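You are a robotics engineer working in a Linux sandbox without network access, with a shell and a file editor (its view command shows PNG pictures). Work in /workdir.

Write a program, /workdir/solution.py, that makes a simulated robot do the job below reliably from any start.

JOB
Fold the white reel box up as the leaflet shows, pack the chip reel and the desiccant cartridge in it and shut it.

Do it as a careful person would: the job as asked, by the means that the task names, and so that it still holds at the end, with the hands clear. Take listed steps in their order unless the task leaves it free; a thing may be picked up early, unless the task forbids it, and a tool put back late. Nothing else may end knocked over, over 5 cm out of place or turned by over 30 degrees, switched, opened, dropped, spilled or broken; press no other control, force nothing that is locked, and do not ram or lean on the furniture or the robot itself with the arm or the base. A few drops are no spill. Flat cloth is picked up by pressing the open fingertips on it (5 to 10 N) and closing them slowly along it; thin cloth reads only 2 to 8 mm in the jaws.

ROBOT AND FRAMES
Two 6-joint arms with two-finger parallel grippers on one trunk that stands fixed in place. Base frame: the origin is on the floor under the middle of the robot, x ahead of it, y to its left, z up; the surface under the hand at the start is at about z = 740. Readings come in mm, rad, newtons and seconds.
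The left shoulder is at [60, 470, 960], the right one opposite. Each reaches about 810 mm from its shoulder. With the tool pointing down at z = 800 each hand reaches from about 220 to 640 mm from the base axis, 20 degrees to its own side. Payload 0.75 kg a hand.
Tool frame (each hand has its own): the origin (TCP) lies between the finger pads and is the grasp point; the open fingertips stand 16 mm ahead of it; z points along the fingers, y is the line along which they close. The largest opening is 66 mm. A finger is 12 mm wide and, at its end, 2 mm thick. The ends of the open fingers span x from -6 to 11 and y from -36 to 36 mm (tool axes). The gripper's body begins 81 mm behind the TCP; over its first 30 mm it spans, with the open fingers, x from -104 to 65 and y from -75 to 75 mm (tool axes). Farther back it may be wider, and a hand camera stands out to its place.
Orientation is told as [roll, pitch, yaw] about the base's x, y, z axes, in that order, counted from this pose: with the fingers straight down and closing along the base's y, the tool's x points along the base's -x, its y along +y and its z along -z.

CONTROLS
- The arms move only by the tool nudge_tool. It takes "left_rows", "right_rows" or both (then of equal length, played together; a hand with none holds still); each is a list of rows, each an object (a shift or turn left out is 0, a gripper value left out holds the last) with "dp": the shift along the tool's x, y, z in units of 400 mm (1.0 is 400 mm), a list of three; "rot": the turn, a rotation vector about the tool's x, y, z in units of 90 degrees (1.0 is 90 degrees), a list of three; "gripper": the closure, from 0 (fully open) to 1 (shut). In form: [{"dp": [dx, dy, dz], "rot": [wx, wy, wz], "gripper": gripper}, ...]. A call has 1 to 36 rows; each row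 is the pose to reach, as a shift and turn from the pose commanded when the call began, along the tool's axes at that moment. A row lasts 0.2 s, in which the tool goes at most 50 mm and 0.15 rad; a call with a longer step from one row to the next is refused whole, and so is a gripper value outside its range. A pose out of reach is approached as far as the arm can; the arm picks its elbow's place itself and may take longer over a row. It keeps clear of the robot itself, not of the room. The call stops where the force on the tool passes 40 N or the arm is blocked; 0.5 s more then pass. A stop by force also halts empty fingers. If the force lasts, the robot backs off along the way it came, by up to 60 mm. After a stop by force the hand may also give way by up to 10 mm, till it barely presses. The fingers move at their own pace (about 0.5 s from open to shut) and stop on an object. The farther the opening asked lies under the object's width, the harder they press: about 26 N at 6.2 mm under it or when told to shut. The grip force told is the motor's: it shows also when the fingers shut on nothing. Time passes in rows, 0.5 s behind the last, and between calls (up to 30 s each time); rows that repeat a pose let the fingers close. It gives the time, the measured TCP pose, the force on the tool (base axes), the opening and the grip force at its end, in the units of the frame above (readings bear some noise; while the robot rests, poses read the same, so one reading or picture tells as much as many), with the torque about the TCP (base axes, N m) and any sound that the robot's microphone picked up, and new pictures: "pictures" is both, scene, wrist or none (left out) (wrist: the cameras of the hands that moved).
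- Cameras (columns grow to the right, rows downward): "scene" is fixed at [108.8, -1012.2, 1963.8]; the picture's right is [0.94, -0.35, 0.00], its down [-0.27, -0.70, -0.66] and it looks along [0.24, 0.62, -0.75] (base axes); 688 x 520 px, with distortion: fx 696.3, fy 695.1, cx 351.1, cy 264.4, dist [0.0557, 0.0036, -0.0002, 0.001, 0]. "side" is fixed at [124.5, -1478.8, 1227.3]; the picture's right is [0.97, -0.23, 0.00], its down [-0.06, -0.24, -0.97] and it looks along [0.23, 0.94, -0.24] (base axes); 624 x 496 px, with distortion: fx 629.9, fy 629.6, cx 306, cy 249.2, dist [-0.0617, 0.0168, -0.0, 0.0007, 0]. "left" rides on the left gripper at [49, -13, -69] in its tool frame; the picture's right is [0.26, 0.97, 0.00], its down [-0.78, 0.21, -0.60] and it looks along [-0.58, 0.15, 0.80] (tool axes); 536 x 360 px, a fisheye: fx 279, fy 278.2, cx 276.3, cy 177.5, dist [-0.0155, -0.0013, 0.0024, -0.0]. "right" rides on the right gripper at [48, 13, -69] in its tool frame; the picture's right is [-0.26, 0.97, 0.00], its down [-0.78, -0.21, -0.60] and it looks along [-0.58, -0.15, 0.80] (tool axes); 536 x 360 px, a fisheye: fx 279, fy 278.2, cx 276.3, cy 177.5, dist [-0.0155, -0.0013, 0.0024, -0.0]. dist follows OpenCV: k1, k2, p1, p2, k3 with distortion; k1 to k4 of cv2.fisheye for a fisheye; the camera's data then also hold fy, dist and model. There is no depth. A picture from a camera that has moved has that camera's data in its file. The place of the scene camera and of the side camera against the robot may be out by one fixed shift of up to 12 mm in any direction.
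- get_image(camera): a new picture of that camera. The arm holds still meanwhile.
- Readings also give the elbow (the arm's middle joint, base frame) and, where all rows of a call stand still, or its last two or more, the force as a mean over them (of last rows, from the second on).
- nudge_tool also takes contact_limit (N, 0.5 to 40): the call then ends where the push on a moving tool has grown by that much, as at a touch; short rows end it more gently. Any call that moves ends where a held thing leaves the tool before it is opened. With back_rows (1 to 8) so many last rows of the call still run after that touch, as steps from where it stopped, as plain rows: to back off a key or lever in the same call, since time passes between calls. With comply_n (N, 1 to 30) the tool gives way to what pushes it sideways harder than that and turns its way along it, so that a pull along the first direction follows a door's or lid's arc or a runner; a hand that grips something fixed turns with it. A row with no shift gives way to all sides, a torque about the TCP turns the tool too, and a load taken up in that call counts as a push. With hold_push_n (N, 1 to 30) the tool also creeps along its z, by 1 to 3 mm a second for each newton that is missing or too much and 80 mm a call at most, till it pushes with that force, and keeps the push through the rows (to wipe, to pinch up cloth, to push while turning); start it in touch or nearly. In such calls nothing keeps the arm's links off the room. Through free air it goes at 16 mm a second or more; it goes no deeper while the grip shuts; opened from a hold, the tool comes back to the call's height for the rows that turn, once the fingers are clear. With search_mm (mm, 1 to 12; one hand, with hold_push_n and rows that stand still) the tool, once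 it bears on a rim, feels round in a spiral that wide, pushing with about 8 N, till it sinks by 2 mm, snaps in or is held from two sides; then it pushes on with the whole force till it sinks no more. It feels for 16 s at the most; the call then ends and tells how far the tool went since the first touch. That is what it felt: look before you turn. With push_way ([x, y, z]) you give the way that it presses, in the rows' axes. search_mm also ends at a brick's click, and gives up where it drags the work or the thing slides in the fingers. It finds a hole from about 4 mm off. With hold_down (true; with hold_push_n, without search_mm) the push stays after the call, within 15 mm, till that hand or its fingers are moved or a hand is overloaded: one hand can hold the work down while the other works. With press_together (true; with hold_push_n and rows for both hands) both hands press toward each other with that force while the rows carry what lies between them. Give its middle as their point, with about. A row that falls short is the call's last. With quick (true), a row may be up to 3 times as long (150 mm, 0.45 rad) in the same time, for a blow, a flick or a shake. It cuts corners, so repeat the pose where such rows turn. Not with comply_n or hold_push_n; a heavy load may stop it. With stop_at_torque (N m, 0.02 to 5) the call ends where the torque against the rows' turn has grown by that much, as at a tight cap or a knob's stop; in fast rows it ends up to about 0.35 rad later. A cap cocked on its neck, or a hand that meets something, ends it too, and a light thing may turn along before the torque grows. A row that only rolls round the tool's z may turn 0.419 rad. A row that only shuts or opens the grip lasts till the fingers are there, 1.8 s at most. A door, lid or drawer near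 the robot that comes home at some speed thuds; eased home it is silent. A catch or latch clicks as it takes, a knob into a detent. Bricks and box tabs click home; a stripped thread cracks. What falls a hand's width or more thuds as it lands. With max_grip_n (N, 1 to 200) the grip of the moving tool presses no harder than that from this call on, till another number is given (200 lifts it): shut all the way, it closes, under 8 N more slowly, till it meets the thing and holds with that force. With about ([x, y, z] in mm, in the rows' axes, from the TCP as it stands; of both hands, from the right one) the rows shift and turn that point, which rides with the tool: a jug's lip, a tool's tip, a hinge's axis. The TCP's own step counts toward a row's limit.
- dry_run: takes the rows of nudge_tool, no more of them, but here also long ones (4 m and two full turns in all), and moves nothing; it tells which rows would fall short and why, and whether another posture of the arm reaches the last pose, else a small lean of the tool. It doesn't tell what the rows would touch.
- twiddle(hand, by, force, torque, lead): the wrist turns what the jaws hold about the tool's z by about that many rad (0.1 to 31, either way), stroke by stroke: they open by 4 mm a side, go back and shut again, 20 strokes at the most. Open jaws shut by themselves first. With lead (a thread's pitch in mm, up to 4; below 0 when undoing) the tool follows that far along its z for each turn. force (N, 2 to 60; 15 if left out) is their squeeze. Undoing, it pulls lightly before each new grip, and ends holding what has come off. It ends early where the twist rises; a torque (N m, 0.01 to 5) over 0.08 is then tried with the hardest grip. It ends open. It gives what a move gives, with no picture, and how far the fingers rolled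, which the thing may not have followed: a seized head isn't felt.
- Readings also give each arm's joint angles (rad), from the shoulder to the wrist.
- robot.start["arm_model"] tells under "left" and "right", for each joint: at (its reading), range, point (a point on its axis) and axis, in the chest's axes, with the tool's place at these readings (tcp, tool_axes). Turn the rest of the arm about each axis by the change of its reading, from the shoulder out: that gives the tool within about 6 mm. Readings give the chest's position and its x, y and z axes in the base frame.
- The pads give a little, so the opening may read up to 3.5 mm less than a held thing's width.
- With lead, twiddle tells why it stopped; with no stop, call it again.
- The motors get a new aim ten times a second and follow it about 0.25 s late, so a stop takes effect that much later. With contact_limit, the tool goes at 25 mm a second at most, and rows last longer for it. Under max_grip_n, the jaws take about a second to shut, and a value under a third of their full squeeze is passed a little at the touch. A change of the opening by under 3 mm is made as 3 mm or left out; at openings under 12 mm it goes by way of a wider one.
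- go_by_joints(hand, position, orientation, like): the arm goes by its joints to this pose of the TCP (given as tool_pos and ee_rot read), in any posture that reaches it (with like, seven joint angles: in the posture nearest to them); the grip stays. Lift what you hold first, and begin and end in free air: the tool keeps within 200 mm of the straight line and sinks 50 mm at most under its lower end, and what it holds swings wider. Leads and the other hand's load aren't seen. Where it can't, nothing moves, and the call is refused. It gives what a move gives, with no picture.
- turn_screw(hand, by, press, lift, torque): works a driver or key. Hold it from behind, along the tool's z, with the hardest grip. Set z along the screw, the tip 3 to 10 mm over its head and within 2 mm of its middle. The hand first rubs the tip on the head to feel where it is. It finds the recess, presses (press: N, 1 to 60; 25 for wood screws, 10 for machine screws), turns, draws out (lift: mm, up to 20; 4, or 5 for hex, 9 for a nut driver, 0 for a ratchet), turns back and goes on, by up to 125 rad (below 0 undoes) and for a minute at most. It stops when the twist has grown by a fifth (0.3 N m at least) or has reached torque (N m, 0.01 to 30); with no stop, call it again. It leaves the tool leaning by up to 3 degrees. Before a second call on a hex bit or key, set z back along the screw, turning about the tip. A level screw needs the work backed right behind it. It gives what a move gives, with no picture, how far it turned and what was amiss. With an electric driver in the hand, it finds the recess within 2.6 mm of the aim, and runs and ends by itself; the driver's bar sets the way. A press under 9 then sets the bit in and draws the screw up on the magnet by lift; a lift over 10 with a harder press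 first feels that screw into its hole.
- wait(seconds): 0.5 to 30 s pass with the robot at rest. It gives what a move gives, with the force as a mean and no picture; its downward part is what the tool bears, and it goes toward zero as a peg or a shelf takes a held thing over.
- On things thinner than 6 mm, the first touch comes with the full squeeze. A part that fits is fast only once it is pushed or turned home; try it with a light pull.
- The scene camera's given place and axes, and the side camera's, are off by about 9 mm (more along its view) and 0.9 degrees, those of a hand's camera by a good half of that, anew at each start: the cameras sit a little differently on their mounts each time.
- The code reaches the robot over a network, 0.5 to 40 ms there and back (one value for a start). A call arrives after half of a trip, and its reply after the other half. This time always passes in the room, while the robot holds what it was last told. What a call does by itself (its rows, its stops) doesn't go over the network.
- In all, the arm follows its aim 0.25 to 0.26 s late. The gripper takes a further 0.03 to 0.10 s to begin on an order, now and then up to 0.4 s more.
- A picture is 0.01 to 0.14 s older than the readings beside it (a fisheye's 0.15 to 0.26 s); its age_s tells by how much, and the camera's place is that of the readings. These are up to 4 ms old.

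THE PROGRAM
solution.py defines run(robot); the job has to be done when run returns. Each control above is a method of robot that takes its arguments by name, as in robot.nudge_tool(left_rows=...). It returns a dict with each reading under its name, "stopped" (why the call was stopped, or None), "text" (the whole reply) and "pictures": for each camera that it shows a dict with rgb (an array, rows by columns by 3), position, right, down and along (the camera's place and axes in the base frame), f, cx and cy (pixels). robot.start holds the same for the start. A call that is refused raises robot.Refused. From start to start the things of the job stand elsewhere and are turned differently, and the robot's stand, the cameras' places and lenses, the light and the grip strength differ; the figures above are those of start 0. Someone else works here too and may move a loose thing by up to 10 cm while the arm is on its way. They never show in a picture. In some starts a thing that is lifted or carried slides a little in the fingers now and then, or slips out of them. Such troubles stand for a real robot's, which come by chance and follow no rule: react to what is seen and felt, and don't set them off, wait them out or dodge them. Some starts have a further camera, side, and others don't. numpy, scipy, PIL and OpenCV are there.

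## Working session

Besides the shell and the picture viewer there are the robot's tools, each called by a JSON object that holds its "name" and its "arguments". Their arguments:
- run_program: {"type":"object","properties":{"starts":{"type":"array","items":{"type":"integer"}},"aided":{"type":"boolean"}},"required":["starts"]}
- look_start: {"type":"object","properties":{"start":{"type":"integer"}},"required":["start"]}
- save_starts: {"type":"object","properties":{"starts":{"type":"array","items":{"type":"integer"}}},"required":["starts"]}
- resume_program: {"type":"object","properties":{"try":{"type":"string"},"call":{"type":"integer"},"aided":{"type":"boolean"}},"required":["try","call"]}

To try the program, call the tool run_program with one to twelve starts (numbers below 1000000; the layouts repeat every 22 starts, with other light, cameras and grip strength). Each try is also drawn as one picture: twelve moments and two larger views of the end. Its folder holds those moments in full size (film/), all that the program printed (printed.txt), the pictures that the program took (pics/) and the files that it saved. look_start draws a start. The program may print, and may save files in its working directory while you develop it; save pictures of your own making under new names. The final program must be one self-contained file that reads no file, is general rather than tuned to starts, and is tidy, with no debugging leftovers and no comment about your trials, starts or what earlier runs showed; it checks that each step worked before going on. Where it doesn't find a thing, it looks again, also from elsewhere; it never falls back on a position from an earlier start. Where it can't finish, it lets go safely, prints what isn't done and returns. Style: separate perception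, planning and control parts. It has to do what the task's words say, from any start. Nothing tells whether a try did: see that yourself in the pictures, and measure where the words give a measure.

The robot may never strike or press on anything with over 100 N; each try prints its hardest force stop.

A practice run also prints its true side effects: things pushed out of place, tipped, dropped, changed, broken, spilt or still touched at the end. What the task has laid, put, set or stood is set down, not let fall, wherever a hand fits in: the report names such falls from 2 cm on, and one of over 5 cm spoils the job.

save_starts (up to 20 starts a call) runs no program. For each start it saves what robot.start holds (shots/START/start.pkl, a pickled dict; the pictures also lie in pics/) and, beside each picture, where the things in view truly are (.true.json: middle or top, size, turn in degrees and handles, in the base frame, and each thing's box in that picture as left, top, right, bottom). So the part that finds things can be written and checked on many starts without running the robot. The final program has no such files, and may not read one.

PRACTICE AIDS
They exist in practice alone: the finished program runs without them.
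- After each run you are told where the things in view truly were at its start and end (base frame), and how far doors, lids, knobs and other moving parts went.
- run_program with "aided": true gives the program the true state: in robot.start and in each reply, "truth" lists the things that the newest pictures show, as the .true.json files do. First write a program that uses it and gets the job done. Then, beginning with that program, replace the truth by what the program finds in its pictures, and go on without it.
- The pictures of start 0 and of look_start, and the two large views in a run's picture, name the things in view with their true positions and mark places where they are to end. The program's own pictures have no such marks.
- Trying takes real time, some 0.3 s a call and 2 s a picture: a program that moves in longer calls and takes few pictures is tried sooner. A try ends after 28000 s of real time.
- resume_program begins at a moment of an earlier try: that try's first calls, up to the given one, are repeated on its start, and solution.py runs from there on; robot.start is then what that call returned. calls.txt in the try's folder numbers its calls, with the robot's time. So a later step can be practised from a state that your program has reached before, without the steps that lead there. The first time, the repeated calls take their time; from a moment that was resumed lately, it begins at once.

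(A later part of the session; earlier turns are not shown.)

```bash
cd /workdir && ls -la . dev
```

```text
.:
total 56
drwxr-xr-x  9 agent agent  4096 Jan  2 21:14 .
drwxr-xr-x 22 root  root   4096 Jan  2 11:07 ..
drwxr-xr-x  2 agent agent  4096 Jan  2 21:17 __pycache__
drwxr-xr-x  2 agent agent  4096 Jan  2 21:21 dev
drwxr-xr-x  2 agent agent  4096 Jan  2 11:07 pics
drwxr-xr-x 26 agent agent  4096 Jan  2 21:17 runs
drwxr-xr-x 42 agent agent  4096 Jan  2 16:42 shots
-rw-r--r--  1 agent agent 15107 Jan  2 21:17 solution.py
drwxr-xr-x  3 agent agent  4096 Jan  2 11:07 start0
drwxr-xr-x  2 agent agent  4096 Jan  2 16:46 v

dev:
total 140
drwxr-xr-x 2 agent agent 4096 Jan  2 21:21 .
drwxr-xr-x 9 agent agent 4096 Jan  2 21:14 ..
-rw-r--r-- 1 agent agent 1535 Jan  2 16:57 an3.py
-rw-r--r-- 1 agent agent 1138 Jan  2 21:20 an4.py
-rw-r--r-- 1 agent agent  709 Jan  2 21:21 an5.py
-rw-r--r-- 1 agent agent 3809 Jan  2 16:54 base.py
-rw-r--r-- 1 agent agent 1276 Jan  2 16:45 e1.py
-rw-r--r-- 1 agent agent 1537 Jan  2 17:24 e10.py
-rw-r--r-- 1 agent agent 1511 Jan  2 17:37 e11.py
-rw-r--r-- 1 agent agent 1657 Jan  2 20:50 e12.py
-rw-r--r-- 1 agent agent 1157 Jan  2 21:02 e13.py
-rw-r--r-- 1 agent agent 1380 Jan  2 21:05 e14.py
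-rw-r--r-- 1 agent agent 1924 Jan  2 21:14 e15.py
-rw-r--r-- 1 agent agent 1641 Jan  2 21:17 e16.py
-rw-r--r-- 1 agent agent 1594 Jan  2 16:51 e2.py
-rw-r--r-- 1 agent agent 1020 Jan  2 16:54 e3.py
-rw-r--r-- 1 agent agent 1880 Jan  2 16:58 e4.py
-rw-r--r-- 1 agent agent 1967 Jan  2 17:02 e5.py
-rw-r--r-- 1 agent agent 2161 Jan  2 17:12 e6.py
-rw-r--r-- 1 agent agent 1751 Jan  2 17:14 e7.py
-rw-r--r-- 1 agent agent 1494 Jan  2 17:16 e8.py
-rw-r--r-- 1 agent agent 1080 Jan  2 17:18 e9.py
-rw-r--r-- 1 agent agent 1534 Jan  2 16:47 geo1.py
-rwxr-xr-x 1 agent agent  132 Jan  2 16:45 mk.sh
-rwxr-xr-x 1 agent agent  374 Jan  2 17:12 mkr.sh
-rw-r--r-- 1 agent agent 4332 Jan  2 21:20 model.py
-rw-r--r-- 1 agent agent 7679 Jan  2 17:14 mot.py
-rw-r--r-- 1 agent agent 1978 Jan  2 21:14 p0.py
-rw-r--r-- 1 agent agent  679 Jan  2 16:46 sheet.py
-rw-r--r-- 1 agent agent  575 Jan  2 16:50 t.py
-rw-r--r-- 1 agent agent  745 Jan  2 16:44 tv.py
-rw-r--r-- 1 agent agent 5466 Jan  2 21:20 vis0.py
```

```bash
cd /workdir && cat dev/base.py dev/mot.py dev/p0.py
```

```text
import numpy as np, cv2, json, pickle, math, time
from scipy.spatial.transform import Rotation as Rot
R0=np.diag([-1.,1.,-1.])
def rpy2R(r): return Rot.from_euler('xyz',r).as_matrix()@R0
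def R2rpy(R): return Rot.from_matrix(R@R0).as_euler('xyz')
def unit(v): v=np.asarray(v,float); return v/np.linalg.norm(v)
class Cam:
    def __init__(s,p):
        s.p=np.array(p['position'],float); R=np.array([p['right'],p['down'],p['along']],float)
        u,_,vt=np.linalg.svd(R); s.R=u@vt
        s.f=np.array([p['f'],p.get('fy',p['f'])]); s.c=np.array([p['cx'],p['cy']]); s.d=np.array(p.get('dist',[0]*5),float); s.fish=p.get('model')=='fisheye'
        s.rgb=p.get('rgb')
    def proj(s,P):
        P=np.asarray(P,float); q=(P-s.p)@s.R.T
        if s.fish:
            r=np.hypot(q[...,0],q[...,1])+1e-9; t=np.arctan2(r,q[...,2]); t2=t*t; k=s.d
            td=t*(1+t2*(k[0]+t2*(k[1]+t2*(k[2]+t2*k[3]))))
            return q[...,:2]*(td/r)[...,None]*s.f+s.c
        z=np.maximum(q[...,2],1e-3); x=q[...,0]/z; y=q[...,1]/z; r2=np.minimum(x*x+y*y,2.0); k1,k2,p1,p2,k3=s.d
        g=1+r2*(k1+r2*(k2+r2*k3))
        return np.stack([x*g+2*p1*x*y+p2*(r2+2*x*x),y*g+p1*(r2+2*y*y)+2*p2*x*y],-1)*s.f+s.c
    def ray(s,uv):
        m=(np.asarray(uv,float)-s.c)/s.f
        if s.fish:
            td=np.linalg.norm(m,axis=-1)+1e-9; t=td.copy(); k=s.d
            for _ in range(8):
                t2=t*t; t=td/(1+t2*(k[0]+t2*(k[1]+t2*(k[2]+t2*k[3]))))
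            d=np.concatenate([m*(np.sin(t)/td)[...,None],np.cos(t)[...,None]],-1)
        else:
            k1,k2,p1,p2,k3=s.d; x,y=m[...,0].copy(),m[...,1].copy()
            for _ in range(8):
                r2=x*x+y*y; g=1+r2*(k1+r2*(k2+r2*k3))
                x,y=(m[...,0]-2*p1*x*y-p2*(r2+2*x*x))/g,(m[...,1]-p1*(r2+2*y*y)-2*p2*x*y)/g
            d=np.stack([x,y,np.ones_like(x)],-1); d/=np.linalg.norm(d,axis=-1,keepdims=True)
        return d@s.R
    def onz(s,uv,z):
        d=s.ray(uv); return s.p+d*((z-s.p[2])/d[...,2])[...,None]
def topview(cam,x0,x1,y0,y1,z,res):
    # image: rows go from x1 (top) to x0, columns from y1 (left) to y0
    xs=np.arange(x1,x0,-res); ys=np.arange(y1,y0,-res)
    P=np.stack(np.broadcast_arrays(xs[:,None],ys[None,:],np.float64(z)),-1)
    uv=cam.proj(P).astype(np.float32)
    return cv2.remap(cam.rgb,uv[...,0],uv[...,1],cv2.INTER_LINEAR)
def load_start(s):
    d=pickle.load(open(f'/workdir/shots/{s}/start.pkl','rb')); T={}
    for c in d['pictures']:
        for t in json.load(open(f'/workdir/shots/{s}/pics/000_{c}.true.json'))['things']: T[t['name']]=t
    return d,T
SH={'left':np.array([60.,470,960]),'right':np.array([60.,-470,960])}
L1,L2,L3,OFF=305.94,300.,199.75,0.19740
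def ik(h,p,R):
    """joint angles (waist azimuth, shoulder, elbow, forearm roll, wrist pitch, wrist roll) and margin (rad) to the limits"""
    w=np.asarray(p)-L3*R[:,2]-SH[h]; az=np.arctan2(w[1],w[0]); r=np.hypot(w[0],w[1]); d=np.hypot(r,w[2])
    c=(d*d-L1*L1-L2*L2)/(2*L1*L2)
    if c>1: return None,-(d-L1-L2)/300-0.001
    e=np.arccos(max(c,-1)); a1=np.arctan2(r,w[2])-np.arctan2(L2*np.sin(e),L1+L2*np.cos(e))
    q2=a1-OFF; q4=e+OFF
    F=Rot.from_euler('ZY',[az,q2+q4]).as_matrix()
    M=F.T@R   # = Rz(a) Ry(b) Rz(c)
    a,b,c=np.arctan2(M[1,2],M[0,2]),np.arccos(np.clip(M[2,2],-1,1)),np.arctan2(M[2,1],-M[2,0])
    q=np.array([az,q2,q4,a,b,c])
    return q,min(1.2217-q2,e,3.054-abs(a),2.199-b,3.054-abs(c))
def fk(h,q):
    F1=Rot.from_euler('ZY',[q[0],q[1]+OFF]).as_matrix(); F=Rot.from_euler('ZY',[q[0],q[1]+q[2]]).as_matrix()
    R=F@Rot.from_euler('ZYZ',q[3:]).as_matrix()
    return SH[h]+L1*F1[:,2]+L2*F[:,2]+L3*R[:,2],R
def jac(h,q):
    p,R=fk(h,q); J=np.zeros((6,6))
    for j in range(6):
        d=np.zeros(6); d[j]=1e-5; p2,R2=fk(h,q+d); J[:3,j]=(p2-p)/1e-5; J[3:,j]=Rot.from_matrix(R2@R.T).as_rotvec()/1e-5
    return J
def toolR(z,ydir):
    z=unit(z); y=np.asarray(ydir,float); y=unit(y-z*(y@z)); return np.stack([np.cross(y,z),y,z],1)
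def dirv(az,tilt):
    az=np.radians(az); t=np.radians(tilt); return np.array([np.sin(t)*np.cos(az),np.sin(t)*np.sin(az),-np.cos(t)])
def poseR(az,tilt,roll=0):
    """tool leaning by tilt from straight down toward azimuth az; roll 0: jaws close horizontally, camera underneath/behind"""
    a=np.radians(az)
    return toolR(dirv(az,tilt),[-np.sin(a),np.cos(a),0])@Rot.from_euler('z',np.radians(roll)).as_matrix()
class Rig:
    def __init__(s,robot):
        s.r=robot; s.last=robot.start; s.cmd={}; s.g={'left':0.,'right':0.}
        for h in('left','right'): s.cmd[h]=s.meas(h)
    def meas(s,h): return np.array(s.last[h+'_tool_pos'],float),rpy2R(s.last[h+'_ee_rot'])
    def force(s,h): return np.array(s.last[h+'_ft_force'],float)
    def joints(s,h,p,R,**k):
        s.last=s.r.go_by_joints(hand=h,position=[float(x) for x in p],orientation=[float(x) for x in R2rpy(R)],**k); s.cmd[h]=(np.array(p,float),R); return s.last
    def rows(s,h,poses):
        p0,Rc=s.cmd[h]; out=[]
        for p,R,g in poses:
            r={'dp':[float(x) for x in Rc.T@(p-p0)/400],'rot':[float(x) for x in Rot.from_matrix(Rc.T@R).as_rotvec()/(np.pi/2)]}
            if g is not None: r['gripper']=float(g)
            out.append(r)
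        return out
    def play(s,paths,**k):
        n=max(len(v) for v in paths.values())
        paths={h:list(v)+[v[-1]]*(n-len(v)) for h,v in paths.items()}
        for i in range(0,n,36):
            kk=dict(k)
            if i+36<n: kk.pop('pictures',None)
            s.last=s.r.nudge_tool(**{h+'_rows':s.rows(h,v[i:i+36]) for h,v in paths.items()},**kk)
            for h,v in paths.items(): s.cmd[h]=v[i:i+36][-1][:2]
            if s.last['stopped']:
                print('STOPPED',s.last['stopped'])
                for h in paths: s.cmd[h]=s.meas(h)
                break
        return s.last
    def line(s,h,way,step=40,ang=0.13,g=None,start=None):
        p0,Ra=start or s.cmd[h]; out=[]
        for w in way:
            p,R=np.array(w[0],float),(w[1] if w[1] is not None else Ra); gg=w[2] if len(w)>2 else g
            rv=Rot.from_matrix(Ra.T@R).as_rotvec()
            n=max(1,int(np.ceil(max(np.linalg.norm(p-p0)/step,np.linalg.norm(rv)/ang))))
            for i in range(1,n+1): out.append((p0+(p-p0)*i/n,Ra@Rot.from_rotvec(rv*i/n).as_matrix(),gg))
            p0,Ra=p,R
        return out
    def move(s,h,p,R=None,g=None,step=40,ang=0.13,hold=0,**k):
        rows=s.line(h,[(p,R)],step,ang,g); return s.play({h:rows+[rows[-1]]*hold},**k)
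    def rep(s,h,tag=''):
        p,R=s.meas(h); pc,Rc=s.cmd[h]
        print(tag,h,'t',s.last['clock'],'p',np.round(p,1),'err',np.round(p-pc,1),'rot',np.round(np.degrees(Rot.from_matrix(R@Rc.T).as_rotvec()),1),'F',np.round(s.force(h),1),'w',s.last[h+'_gripper_width'],s.last['stopped'] or '')
    def pic(s,c):
        r=s.r.get_image(camera=c); s.lastpic=r; return Cam(r['pictures'][c])
class Truth:
    def __init__(s,g): s.g=g; s.T={}; s.up()
    def up(s,r=None):
        s.new=set()
        for t in (r or s.g.last).get('truth',[]): n=t['name'].replace('white reel box','').strip(); s.T[n]=t; s.new.add(n)
    def frame(s):
        s.up(); b=s.T['']; c=np.array(b['centre']); c[2]=740; y=np.radians(b['yaw'])
        if 'lid' in s.new:
            d=np.array(s.T['back wall']['pivot'])-c if abs(s.T['back wall']['now'])>2 else np.array(s.T['lid']['pivot'])-c
            y2=np.arctan2(d[1],d[0])-np.pi/2
            if abs((y2-y+np.pi)%(2*np.pi)-np.pi)<0.012: y=y2
        s.c=c; s.yaw=np.degrees(y); s.R=Rot.from_euler('z',y).as_matrix(); return s
    def W(s,u,v,z=0): return s.c+s.R@np.array([u,v,z],float)
    def B(s,p): return s.R.T@(np.asarray(p)-s.c)
    def say(s,*names):
        s.up(); b=s.T['']
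        return 'box %s y%s t%s '%(b['centre'],b['yaw'],b['tilt'])+' '.join('%s=%s'%(n,s.T[n]['now'] if n in s.new else '?') for n in names)
KP=np.array([95.,265,227,35,37,20])*1000   # N mm / rad
def sag_dead(h,q):
    s1=np.sin(q[1]+OFF); s2=np.sin(q[1]+q[2])
    return np.array([0,0.017*s1+0.006*s2,0.007*s2,0,0.001,0]),np.array([0.0022,0.0075+0.0105*max(s1,0),0.0068,0.001,0.0038,0.0005])
class Ctl(Rig):
    """paths are lists of dict(p,R,g,F): wanted TCP pose, closure, force exerted by the tip"""
    def __init__(s,robot):
        super().__init__(robot); s.des={h:s.meas(h) for h in s.cmd}; s.w={h:np.zeros(6) for h in s.cmd}; s.bias={h:np.zeros(6) for h in s.cmd}; s.F={h:np.zeros(3) for h in s.cmd}; s.log=[]
    def jump(s,h,p,R):
        q0=ik(h,*s.meas(h))[0]; q,m=ik(h,p,R)
        if m<0: raise RuntimeError('reach %s %s %.3f'%(h,p,m))
        sag,d=sag_dead(h,q); s.w[h]=np.sign(q-q0); pc,Rc=fk(h,q+d*s.w[h]-sag)
        s.joints(h,pc,Rc); s.des[h]=(np.array(p,float),R); s.F[h]=np.zeros(3)
    def comp(s,h,path):
        qp=ik(h,*s.des[h])[0]; out=[]; w=s.w[h].copy(); tp=np.zeros(6)
        for p,R,g,F in path:
            q,m=ik(h,p,R)
            if m<0: raise RuntimeError('reach %s %s %.3f'%(h,np.round(p),m))
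            sag,d=sag_dead(h,q); w=np.clip(w+(q-qp)/0.002,-1,1); qp=q
            J=jac(h,q); tau=J[:3].T@F+J[3:].T@np.cross(R[:,2]*16,F)
            out.append(fk(h,q+d*w-sag+tau/KP+s.bias[h])+(g,))
        s.w[h]=w; return out
    def run(s,paths,**k):
        r=s.play({h:s.comp(h,v) for h,v in paths.items()},**k)
        for h,v in paths.items():
            s.des[h]=v[-1][:2] if not r['stopped'] else s.meas(h); s.F[h]=v[-1][3]
            s.log.append(dict(h=h,cmd=ik(h,*s.cmd[h])[0],meas=ik(h,*s.meas(h))[0],F=s.force(h),M=np.array(r[h+'_moment'])))
        return r
    def seg(s,h,way,step=30,ang=0.11,hold=0):
        """way: list of dict(p=,R=,g=,F=,step=,hold=)"""
        p0,Ra=s.des[h]; F0=s.F[h]; out=[]
        for w in way:
            p=np.array(w.get('p',p0),float); R=w.get('R',Ra); F=np.array(w.get('F',(0,0,0)),float); g=w.get('g')
            rv=Rot.from_matrix(Ra.T@R).as_rotvec()
            n=max(1,int(np.ceil(max(np.linalg.norm(p-p0)/w.get('step',step),np.linalg.norm(rv)/ang,np.linalg.norm(F-F0)/4))))
            for i in range(1,n+1): out.append((p0+(p-p0)*i/n,Ra@Rot.from_rotvec(rv*i/n).as_matrix(),g,F0+(F-F0)*i/n))
            out+=[out[-1]]*w.get('hold',0); p0,Ra,F0=p,R,F
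        return out+[out[-1]]*hold
    def go(s,h,*way,step=30,hold=0,**k): return s.run({h:s.seg(h,way,step=step,hold=hold)},**k)
    def tip(s,h,t): p,R=s.meas(h); return p+R@t
    def err(s,h): return np.round(s.meas(h)[0]-s.des[h][0],1)
    def touch(s,h,depth=14):
        """down till the surface; leaves des at the touch"""
        p,R=s.des[h]; s.go(h,dict(p=p-[0,0,depth]),step=5); z=s.meas(h)[0][2]
        s.des[h]=(np.array([p[0],p[1],z]),R); return z
np.set_printoptions(suppress=True,precision=1)
def run(robot):
    try: run2(robot)
    except Exception as e:
        import traceback; print(traceback.format_exc()[-700:])
class Count:
    def __init__(s,robot,n): s._r=robot; s.n=n; s.start=robot.start; s.Refused=robot.Refused
    def __getattr__(s,k):
        f=getattr(s._r,k)
        def call(**a): s.n+=1; return f(**a)
        return call
MARKS={}
def begin(robot):
    st=pickle.loads(__import__('base64').b64decode(STATE)) if 'STATE' in globals() else None
    g=Ctl(Count(robot,st['n'] if st else 0))
    if st:
        for k in ('cmd','des','w','F','bias'): setattr(g,k,st[k])
    T=Truth(g)
    if st: T.T={**st['T'],**T.T}
    return g,T.frame(),(st['x'] if st else {})
def mark(name,g,T,**x):
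    import copy
    MARKS[name]=copy.deepcopy(dict(n=g.r.n,T=T.T,x=x,**{k:getattr(g,k) for k in ('cmd','des','w','F','bias')})); pickle.dump(MARKS,open('marks.pkl','wb')); print('MARK',name,g.r.n)
def arc(c,r,a): a=np.radians(a); return c[0]+r*np.cos(a),c[1]+r*np.sin(a)
class Hand:
    """tip paths in the box frame"""
    def __init__(s,g,T,h): s.g,s.T,s.h=g,T,h; s.R=None; s.t=np.array([2.5,0,16.]); s.dz=0
    def pose(s,az,tilt,roll,ty=0):
        s.R=s.T.R@poseR(az,tilt,roll); s.t=np.array([2.5,ty,16.]); return s
    def at(s,u,v,z,F=(0,0,0),**k): return dict(p=s.T.W(u,v,z+s.dz)-s.R@s.t,R=s.R,F=s.T.R@np.array(F,float),**k)
    def jump(s,u,v,z): w=s.at(u,v,z); s.g.jump(s.h,w['p'],w['R'])
    def go(s,*w,**k): return s.g.go(s.h,*w,**k)
    def tip(s): return s.T.B(s.g.tip(s.h,s.t))-[0,0,s.dz]
    def touch(s,z=0,depth=11):
        s.g.touch(s.h,depth); s.dz+=s.tip()[2]-z; return s.dz
    def pin(s,u,v,F=14,z=3):
        s.go(s.at(u,v,z+40,g=1),s.at(u,v,z+8)); s.touch(z,13); s.go(s.at(u,v,z,(0,0,-F)))
    def up(s,d=60):
        p,R=s.g.des[s.h]; s.g.go(s.h,dict(p=p+[0,0,d]))
def edge_lift(H,pt,d,N,path,gap=7,rate=1.5):
    """pt: (u,v) of the edge, d: unit push direction (u,v); path: list of (u,v,z) of the contact"""
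    g,h=H.g,H.h; d=np.array([*d,0.]); p=np.array([*pt,0.]); a=p-gap*d
    H.go(H.at(a[0],a[1],25),H.at(a[0],a[1],7)); H.touch(0,10)
    # preload with the friction state as it is, then slew it slowly to that of rising
    def cmd(w,F,wsign):
        q=ik(h,w['p'],w['R'])[0]; sag,dd=sag_dead(h,q); J=jac(h,q); F=H.T.R@F
        tau=J[:3].T@F+J[3:].T@np.cross(w['R'][:,2]*16,F)
        return q+dd*wsign-sag+tau/KP,dd
    w0=g.w[h].copy(); q0=ik(h,*g.cmd[h])[0]
    e=H.at(*p); up=H.at(*(p+[0,0,5])); w1=np.sign(ik(h,up['p'],up['R'])[0]-ik(h,e['p'],e['R'])[0])*[0,1,1,0,0,0]
    q1,dd=cmd(e,N*d+[0,0,-3],w0*[0,1,1,0,0,0]); q2,_=cmd(H.at(*(p+[0,0,3])),N*d,w1)
    n=int(np.ceil(abs((fk(h,q2)[0]-fk(h,q1)[0])[2])/rate))
    qs=[q0+(q1-q0)*i/5 for i in range(1,6)]+[q1+(q2-q1)*i/n for i in range(1,n+1)]
    g.play({h:[fk(h,q)+(None,) for q in qs]}); w=H.at(*(p+[0,0,3]),N*d); g.des[h]=(w['p'],w['R']); g.F[h]=w['F']; g.w[h]=w1
    return n
```

```bash
cd /workdir && cat dev/model.py dev/vis0.py dev/an4.py dev/e15.py dev/e16.py dev/mk.sh dev/mkr.sh dev/sheet.py
```

```text
CARD = 3.0
def _mirror(outline): return [(-u, v) for u, v in outline][::-1]
def _symmetric(half): return half + _mirror(half)
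_SIDE = [(106.5, -108.2), (158.1, -108.2), (158.1, 108.2), (106.5, 108.2)]
_BACK_EAR = [(109.5, 108.2), (157, 108.2), (157, 147.5), (147, 166.5), (109.5, 166.5)]
_FRONT_EAR = [(109.5, -169.5), (147, -169.5), (157, -150.5), (157, -108.2), (109.5, -108.2)]
_WING = [(102, 166), (113, 170), (124, 181), (136, 197), (145.5, 215), (145.5, 352), (102, 369)]
# name: (parent, point on the crease, direction away from the crease, outline), all in the flat blank
PANELS = {
    'base': (None, None, None, _symmetric([(106.5, -111.6), (106.5, 111.6)])),
    'side+': ('base', (106.5, 0), (1, 0), _SIDE),
    'side-': ('base', (-106.5, 0), (-1, 0), _mirror(_SIDE)),
    'back ear+': ('side+', (0, 108.2), (0, 1), _BACK_EAR),
    'back ear-': ('side-', (0, 108.2), (0, 1), _mirror(_BACK_EAR)),
    'front ear+': ('side+', (0, -108.2), (0, -1), _FRONT_EAR),
    'front ear-': ('side-', (0, -108.2), (0, -1), _mirror(_FRONT_EAR)),
    'front': ('base', (0, -111.6), (0, -1), _symmetric([(108, -162.7), (108, -111.6)])),
    'top': ('front', (0, -162.7), (0, -1), _symmetric([(104, -169.2), (108, -162.7)])),
    'inner': ('top', (0, -169.2), (0, -1), _symmetric([(43, -221), (45, -224), (73, -224), (75, -221), (102, -221), (104, -169.2)])),
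    'back': ('base', (0, 111.6), (0, 1), _symmetric([(108, 111.6), (108, 162.5)])),
    'lid': ('back', (0, 162.5), (0, 1), _symmetric([(102, 162.5), (102, 375.6)])),
    'wing+': ('lid', (102, 0), (1, 0), _WING),
    'wing-': ('lid', (-102, 0), (-1, 0), _mirror(_WING)),
    'flap': ('lid', (0, 375.6), (0, 1), _symmetric([(99, 375.6), (86, 418.5)])),
}
def panel_frames(angles):
    """Rotation and shift of every panel, from flat-blank to box coordinates."""
    frames = {}
    for name, (parent, point, out, _) in PANELS.items():
        if parent is None:
            frames[name] = (np.eye(3), np.zeros(3)); continue
        R0, t0 = frames[parent]
        R = cv2.Rodrigues(np.array([out[1], -out[0], 0.]) * np.radians(angles.get(name, 0.)))[0]
        c = np.array([*point, CARD / 2])
        frames[name] = (R0 @ R, R0 @ (c - R @ c) + t0)
    return frames
def _inside(outline, pts, margin=0.):
    P = np.asarray(outline, float); Q = np.roll(P, -1, 0); x, y = pts[..., 0, None], pts[..., 1, None]
    cross = ((P[:, 1] > y) != (Q[:, 1] > y)) & (x < P[:, 0] + (y - P[:, 1]) * (Q[:, 0] - P[:, 0]) / (Q[:, 1] - P[:, 1] + 1e-9))
    return cross.sum(-1) % 2 == 1
def _edge_samples(spacing=5.):
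    """Points on the cut edges of the blank with their outward normals, per panel."""
    out = {}
    for name, (_, _, _, outline) in PANELS.items():
        P = np.array(outline, float); pts, nrm = [], []
        for a, b in zip(P, np.roll(P, -1, 0)):
            length = np.linalg.norm(b - a); n = max(1, int(length / spacing)); d = (b - a) / length
            if length < 6: continue
            pts += [a + d * length * (i + .5) / n for i in range(n)]; nrm += [(d[1], -d[0])] * n
        pts, nrm = np.array(pts), np.array(nrm)
        kin = [k for k, v in PANELS.items() if v[0] == name or k == PANELS[name][0]]
        cut = ~np.any([_inside(PANELS[k][3], pts + nrm * .5) for k in kin], 0)
        out[name] = (pts[cut], nrm[cut])
    return out
EDGES = _edge_samples()
def _line_samples(spacing=6.):
    """Points along the creases and slots, which show as dark lines on the inner face."""
    lines = [('base', (s * 106.5, -100), (s * 106.5, 100), 0) for s in (1, -1)]
    lines += [('side' + c, (s * 114, v), (s * 153, v), 0) for s, c in ((1, '+'), (-1, '-')) for v in (108.2, -108.2)]
    lines += [('base', (-100, 111.6), (100, 111.6), 0), ('base', (-34, -111.6), (34, -111.6), 0), ('back', (-96, 162.5), (96, 162.5), 0), ('lid', (-94, 375.6), (94, 375.6), 0)]
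    lines += [('lid', (s * 102, 176), (s * 102, 362), 0) for s in (1, -1)]
    lines += [('base', (s * 44, -107), (s * 74, -107), 1) for s in (1, -1)]
    out = []
    for name, a, b, strong in lines:
        a, b = np.array(a, float), np.array(b, float); length = np.linalg.norm(b - a); n = int(length / spacing); d = (b - a) / length
        out += [(*(a + d * length * (i + .5) / n), d[1], -d[0], list(PANELS).index(name), strong) for i in range(n)]
    return np.array(out)
LINES = _line_samples()
def sample(img, uv):
    sh=uv.shape[:-1]; m=uv.reshape(-1,2).astype(np.float32); n=len(m); pad=-n%1000
    m=np.vstack([m,np.zeros((pad,2),np.float32)]).reshape(-1,1000,2)
    o=cv2.remap(img,m,None,cv2.INTER_LINEAR,borderMode=cv2.BORDER_REPLICATE)
    return o.reshape(-1,*img.shape[2:])[:n].reshape(*sh,*img.shape[2:])
def visible_edges(frames, eye, reach=4.):
    """flat points, flat normals, panel index; those whose outside shows no coplanar card and that no panel hides"""
    P,N,K=[],[],[]; names=list(PANELS)
    for k,name in enumerate(names):
        pts,nrm=EDGES[name]; R,t=frames[name]
        z=CARD if (R.T@(eye-t))[2]>CARD/2 else 0.
        P.append(np.c_[pts,np.full(len(pts),z)]); N.append(np.c_[nrm,np.zeros(len(pts))]); K.append(np.full(len(pts),k))
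    P,N,K=np.vstack(P),np.vstack(N),np.concatenate(K)
    X=place(frames,P,K); Xo=place(frames,P+N*reach,K)
    hidden=np.zeros(len(P),bool); backed=np.zeros(len(P),bool)
    for k,name in enumerate(names):
        R,t=frames[name]; e=R.T@(eye-t); zf=CARD if e[2]>CARD/2 else 0.
        for Y,flag,lim in ((X,hidden,True),(Xo,backed,False)):
            d=(Y-t)@R-e; s=(zf-e[2])/np.where(abs(d[:,2])<1e-6,1e-6,d[:,2])
            hit=(s>0)&(K!=k)&_inside(PANELS[name][3],e[:2]+d[:,:2]*s[:,None])
            flag|=hit&((1-s)*np.linalg.norm(d,axis=1)>2) if lim else hit
    return P[~hidden],N[~hidden],K[~hidden],backed[~hidden]
def place(frames,P,K):
    R=np.array([f[0] for f in frames.values()])[K]; t=np.array([f[1] for f in frames.values()])[K]
    return np.einsum('nij,nj->ni',R,P)+t
def moved(cam,x,pivot):
    c=copy.copy(cam); R=cv2.Rodrigues(np.asarray(x[3:6],float))[0]; c.p=pivot+R@(cam.p-pivot)+x[:3]; c.R=cam.R@R.T; return c
def fit_flat(cam,pivot,angles={},dbg=None,coarse=True):
    """cam in box coordinates; returns the correction x (shift, rotation about the pivot)"""
    rgb=cam.rgb.astype(np.float32); L=np.log(cv2.GaussianBlur(rgb[...,0]*.5+rgb[...,1]*.5,(0,0),.7)+12)
    H,W=L.shape
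    dark=cv2.GaussianBlur(rgb.max(2),(0,0),1)<np.percentile(rgb.max(2),90)*.3
    bad=cv2.dilate(cv2.morphologyEx(dark.astype(np.uint8),cv2.MORPH_OPEN,np.ones((5,5))),np.ones((7,7))).astype(np.float32)
    frames=panel_frames(angles); P,N,K,backed=visible_edges(frames,cam.p); P,N,K=P[~backed],N[~backed],K[~backed]
    ne=len(P); Lz=np.zeros(len(LINES)); P=np.vstack([P,np.c_[LINES[:,:2],Lz+CARD]]); N=np.vstack([N,np.c_[LINES[:,2:4],Lz]]); K=np.r_[K,LINES[:,4].astype(int)]; isl=np.arange(len(P))>=ne
    X=place(frames,P,K); T=place(frames,P+np.cross([0,0,1],N),K); O=place(frames,P+N,K)
    def geom(c):
        uv=c.proj(X); t=c.proj(T)-uv; n=np.c_[t[:,1],-t[:,0]]; n/=np.linalg.norm(n,axis=1,keepdims=True)+1e-9
        n*=np.sign(((c.proj(O)-uv)*n).sum(1))[:,None]
        ok=(uv[:,0]>6)&(uv[:,0]<W-7)&(uv[:,1]>6)&(uv[:,1]<H-7)&((X-c.p)@c.R[2]>20); return uv,n,ok
    x=np.zeros(6)
    if coarse:
        blue=(rgb[...,2]-rgb[...,0])/(rgb.sum(2)+30); mat=(blue>.08)&~dark; C=np.where(dark,0,np.where(mat,-1.,1.)).astype(np.float32); C=cv2.GaussianBlur(C,(0,0),3)
        best=-1e9
        for rz in np.radians([-6,-3,0,3,6]):
          for rx in np.radians(np.arange(-7.5,7.6,1.5)):
            for ry in np.radians(np.arange(-7.5,7.6,1.5)):
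                w=cam.R.T@[rx,ry,rz]; R=cv2.Rodrigues(w)[0]; xx=np.r_[(cam.p-pivot)-R@(cam.p-pivot),w]
                uv,n,ok=geom(moved(cam,xx,pivot)); ok&=~isl; s=(sample(C,uv[ok]-5*n[ok])-sample(C,uv[ok]+5*n[ok])).sum()
                if s>best: best,x=s,xx
    prior=1/np.array([12,12,12,.08,.08,.08])
    for rng in (14,10,7,7,4,3,3):
        c=moved(cam,x,pivot); uv,n,ok=geom(c); s=np.arange(-rng-1,rng+1.1,.5)
        line=uv[:,None]+n[:,None]*s[:,None]; prof=sample(L,line); d=prof[:,:-4]-prof[:,4:]; d[sample(bad,line)[:,2:-2]>.1]=0
        if rng<=7:
            # ridges: sampled in mm across the line, averaged along it
            Xl,Nl,Tl=X[isl],(O-X)[isl],(T-X)[isl]; sc=((c.proj(O)-uv)*n).sum(1)[isl]; sm=s[2:-2]/np.maximum(sc,.3)[:,None]
            def at(o): return np.mean([sample(L,c.proj(Xl[:,None]+Nl[:,None]*(sm+o)[...,None]+Tl[:,None]*t)) for t in(-2,0,2)],0)
            mid=(at(-1)+at(0)+at(1))/3; lo,hi=(at(-4)+at(-5))/2,(at(4)+at(5))/2; rd=(lo+hi)/2-mid
            rd[(abs(lo-hi)>.1)|(sample(bad,line[isl])[:,2:-2]>.1)|(sc<.45)[:,None]]=0; d[isl]=rd*5
        else: d[isl]=0
        j=np.clip(d.argmax(1),1,d.shape[1]-2); i=np.arange(len(j)); a,b,e=d[i,j-1],d[i,j],d[i,j+1]
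        off=s[j+2]+.5*np.clip(.5*(a-e)/np.minimum(a-2*b+e,-1e-6),-1,1); ok&=(b>.12)&(sample(bad,uv)<.1)
        J=np.stack([((moved(cam,x+dx,pivot).proj(X)-uv)*n).sum(1)/dx.sum() for dx in np.diag([.1,.1,.1,1e-3,1e-3,1e-3])],1)
        dx=np.zeros(6)
        for it in range(6):
            r=off-J@dx; w=ok/(1+(r/max(rng/5,.7))**2)**2*np.where(isl,.3,1)*.5
            dx=np.linalg.solve(J.T@(J*w[:,None])+np.diag(prior**2),J.T@(w*off)-prior**2*x)
        x=x+dx
    r=off-J@dx; inl=ok&(abs(r)<1.5); cov=np.linalg.inv(J.T@(J*w[:,None])+np.diag(prior**2))
    if dbg is not None:
        uv=moved(cam,x,pivot).proj(X); im=cv2.resize(cam.rgb[...,::-1],None,fx=2,fy=2)
        for p,o,k in zip(uv,ok,inl):
            if abs(p).max()<2000: cv2.circle(im,(int(p[0]*2+1),int(p[1]*2+1)),2,(0,255,0) if k else (0,0,255) if o else (255,0,255),-1)
        dbg.update(isl=isl,im=im,P=P,K=K,N=N,r=r,ok=ok,scale=((moved(cam,x,pivot).proj(O)-uv)*n).sum(1))
    return x,inl.sum(),ok.sum(),np.sqrt(np.mean(r[inl]**2)),np.sqrt(np.diag(cov))
import sys,copy; sys.path.insert(0,'/workdir/dev')
from base import *
for f in('mot','model','vis0'): exec(open(f'/workdir/dev/{f}.py').read())
np.set_printoptions(precision=1,linewidth=200)
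def tobox(cam,c,yaw):
    Rb=Rot.from_euler('z',yaw,degrees=True).as_matrix(); cam=copy.copy(cam); cam.p=Rb.T@(cam.p-c); cam.R=cam.R@Rb; return cam,Rb
if __name__=='__main__':
  ALL=[]
  for s in sys.argv[1:]:
    rec,c,yaw=pickle.load(open(f'/workdir/runs/022_start{s}/rec.pkl','rb'))
    for k,r in enumerate(rec):
        if not isinstance(r['tag'],int): continue
        h=r['h']; cam,Rb=tobox(Cam(r['pic']),c,yaw); p=np.array(r['read'][h+'_tool_pos']); R=rpy2R(r['read'][h+'_ee_rot']); piv=Rb.T@(p+R@[0,0,16]-c)
        d={}; t=time.time(); x,ni,no,rms,sd=fit_flat(cam,piv,dbg=d); cv2.imwrite(f'/tmp/f{s}_{h[0]}{r["tag"]}.png',d['im'])
        print(s,h[0],r['tag'],'dp',Rb@x[:3],'w',np.degrees(Rb@x[3:]),'wt',np.degrees(R.T@Rb@x[3:]),ni,no,'%.2f'%rms,sd[:3],'%.1fs'%(time.time()-t))
        d.pop('im'); ALL.append(dict(s=s,h=h,tag=r['tag'],p=p,R=R,dp=Rb@x[:3],w=Rb@x[3:],sd=sd,ni=ni,no=no,d=d))
  pickle.dump(ALL,open('/tmp/all.pkl','wb'))
def side(g,T,L,Rr,s,names):
    V=143; N=7
    Rr.pin(s*10,85,15); T.frame()
    z=unit([-s*np.tan(np.radians(12)),-np.tan(np.radians(26 if s>0 else 12)),-1])
    L.R=T.R@toolR(z,[-1,0,0]); L.t=np.array([-3.,-33*s,16.]); print('x',L.R[:,0])
    w=L.at(s*165,V,100); g.go('left',dict(p=w['p'],R=w['R'],g=0)); g.pic('left')
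    n=edge_lift(L,(s*157.5,V),(-s,0),N,None); print(n,L.dz,L.tip(),T.say(*names))
    for th,h in ((4,4),(8,8),(13,12),(19,16),(26,19),(34,20)):
        c,sn=np.cos(np.radians(th)),np.sin(np.radians(th))
        L.go(L.at(s*(106.5+51*c-h*sn),108+np.sqrt(38**2-h*h)-3,51*sn+h*c,(-s*N,0,0)),step=4); print(th,L.tip(),T.say(*names))
    g.pic('left')
    L.go(L.at(s*175,V,35),step=10); print(T.say(*names))
    Rr.up(25); T.frame(); Rr.pin(s*10,-10,15); T.frame()
    V=60
    L.go(L.at(s*170,V,20),L.at(s*168,V,2)); L.go(L.at(s*156,V,2,(-s*5,0,0)),step=4); print(L.tip(),T.say(*names))
    for aa in ((20,30,42),(55,70,85),(100,),(115,),(130,),(140,148,155)):
        w=[]
        for a in aa:
            r=np.interp(a,[10,45,90],[50,44,34]); c,sn=np.cos(np.radians(a)),np.sin(np.radians(a)); F=5
            u=106.5+(51.6*c+1.5*sn if a<78 else r*c+2.5*sn); zz=51.6*sn-np.interp(a,[10,45,78],[7,12,16]) if a<78 else 1.5+r*sn-2*c
            w.append(L.at(s*u,V,zz,(-s*F*(1 if a<90 else sn),0,F*min(c,0))))
        L.go(*w,step=8); print(aa[-1],L.tip(),g.err('left'),T.say(*names))
    g.pic('scene')
    L.go(L.at(s*100,V,35),L.at(s*120,V,35),L.at(s*125,V,90)); print(T.say(*names)); Rr.up(60); T.frame()
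def run2(robot):
    g,T,X=begin(robot); L=Hand(g,T,'left'); Rr=Hand(g,T,'right')
    Rr.pose(62,38,90); g.jump('right',[380,-200,1080],Rr.R); Rr.jump(10,60,100)
    L.pose(90,0,0); L.jump(130,160,160)
    side(g,T,L,Rr,1,['right side','right back ear','right front ear']); mark('far',g,T)
    side(g,T,L,Rr,-1,['left side','left back ear','left front ear'])
    g.pic('scene'); mark('sides',g,T)
def run2(robot):
    g,T,X=begin(robot); rec=[]
    def shot(h,tag,cam=None):
        r=g.r.get_image(camera=cam or h)['pictures'][cam or h]
        rec.append(dict(h=h,cam=cam or h,tag=tag,pic=r,read={k:v for k,v in g.last.items() if k not in('pictures','text','truth')}))
    for h,sg in (('left',1),('right',-1)):
        p,R=g.meas(h); g.jump(h,[p[0],p[1],1100],R)
    for h,sg in (('left',1),('right',-1)):
        H=Hand(g,T,h); H.pose(0,0,0); g.jump(h,[380,sg*150,1080],H.R)
        for i,(u,v,z,az,tilt,roll) in enumerate([(0,60,170,-sg*50,10,180-sg*50),(0,60,170,-sg*50,10,sg*50),(0,60,90,-sg*50,10,sg*50),(-130,100,90,-sg*90,12,0),(-130,100,90,-sg*90,12,180),(-130,100,40,-sg*90,12,180),(100,100,60,-sg*90,25,180),(100,100,60,-sg*90,25,0),(0,-50,60,-sg*60,40,90),(0,-50,60,-sg*60,40,-90),(-60,160,60,-sg*90,40,-90*sg),(0,0,120,-sg*60,25,0)]):
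            H.pose(az,tilt,roll)
            try:
                w=H.at(u,sg*v,z+35); g.jump(h,w['p'],w['R']); H.go(H.at(u,sg*v,z)); shot(h,i)
                if i==1:
                    for c in (0.5,1,0): H.go(H.at(u,sg*v,z,g=c),hold=3); shot(h,'g%s'%c)
                H.up(45)
            except Exception as e: print(h,i,str(e)[:80])
        g.jump(h,[330,sg*300,1100],poseR(0,0,0))
    if abs(T.c[0]-413)<2:
        g.jump('left',[400,190,980],poseR(-90,60,0))
        for i,(az,tilt,roll,c) in enumerate([(90,0,0,0),(0,0,0,0),(0,0,0,1),(180,0,0,0),(-90,0,0,1)]):
            g.jump('right',[400,-60,890],poseR(az,tilt,roll)); g.go('right',dict(g=c),hold=3); shot('right','body%d'%i,'left'); shot('right','bodys%d'%i,'scene')
    pickle.dump((rec,T.c,T.yaw),open('rec.pkl','wb'))
#!/bin/bash
# usage: mk.sh parts...
cd /workdir/dev; cat base.py mot.py "$@" > ../solution.py; python3 -m py_compile ../solution.py
#!/bin/bash
# usage: mkr.sh run mark parts...
cd /workdir/dev; python3 -c "
import pickle,base64,sys
m=pickle.load(open('../runs/$1/marks.pkl','rb'))['$2']; print('STATE=%r'%base64.b64encode(pickle.dumps(m)).decode(),file=open('/tmp/state.py','w')); print('call',m['n'])"
shift 2; cat base.py mot.py /tmp/state.py "$@" > ../solution.py; python3 -m py_compile ../solution.py
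import sys,glob,cv2,numpy as np
# usage: sheet.py out cols scale files...
out,cols,sc=sys.argv[1],int(sys.argv[2]),float(sys.argv[3]); fs=sys.argv[4:]
ims=[cv2.imread(f) for f in fs]; H=max(i.shape[0] for i in ims); W=max(i.shape[1] for i in ims)
W2,H2=int(W*sc),int(H*sc); rows=(len(ims)+cols-1)//cols
S=np.zeros((rows*H2,cols*W2,3),np.uint8)
for k,(f,i) in enumerate(zip(fs,ims)):
    i=cv2.resize(i,None,fx=sc,fy=sc,interpolation=cv2.INTER_CUBIC if sc>1 else cv2.INTER_AREA)[:H2,:W2].copy(); cv2.putText(i,f.split('/')[-1][:-4],(4,16),0,0.55,(0,0,255),2)
    S[(k//cols)*H2:(k//cols)*H2+i.shape[0],(k%cols)*W2:(k%cols)*W2+i.shape[1]]=i
cv2.imwrite('/workdir/v/'+out+'.png',S)
```

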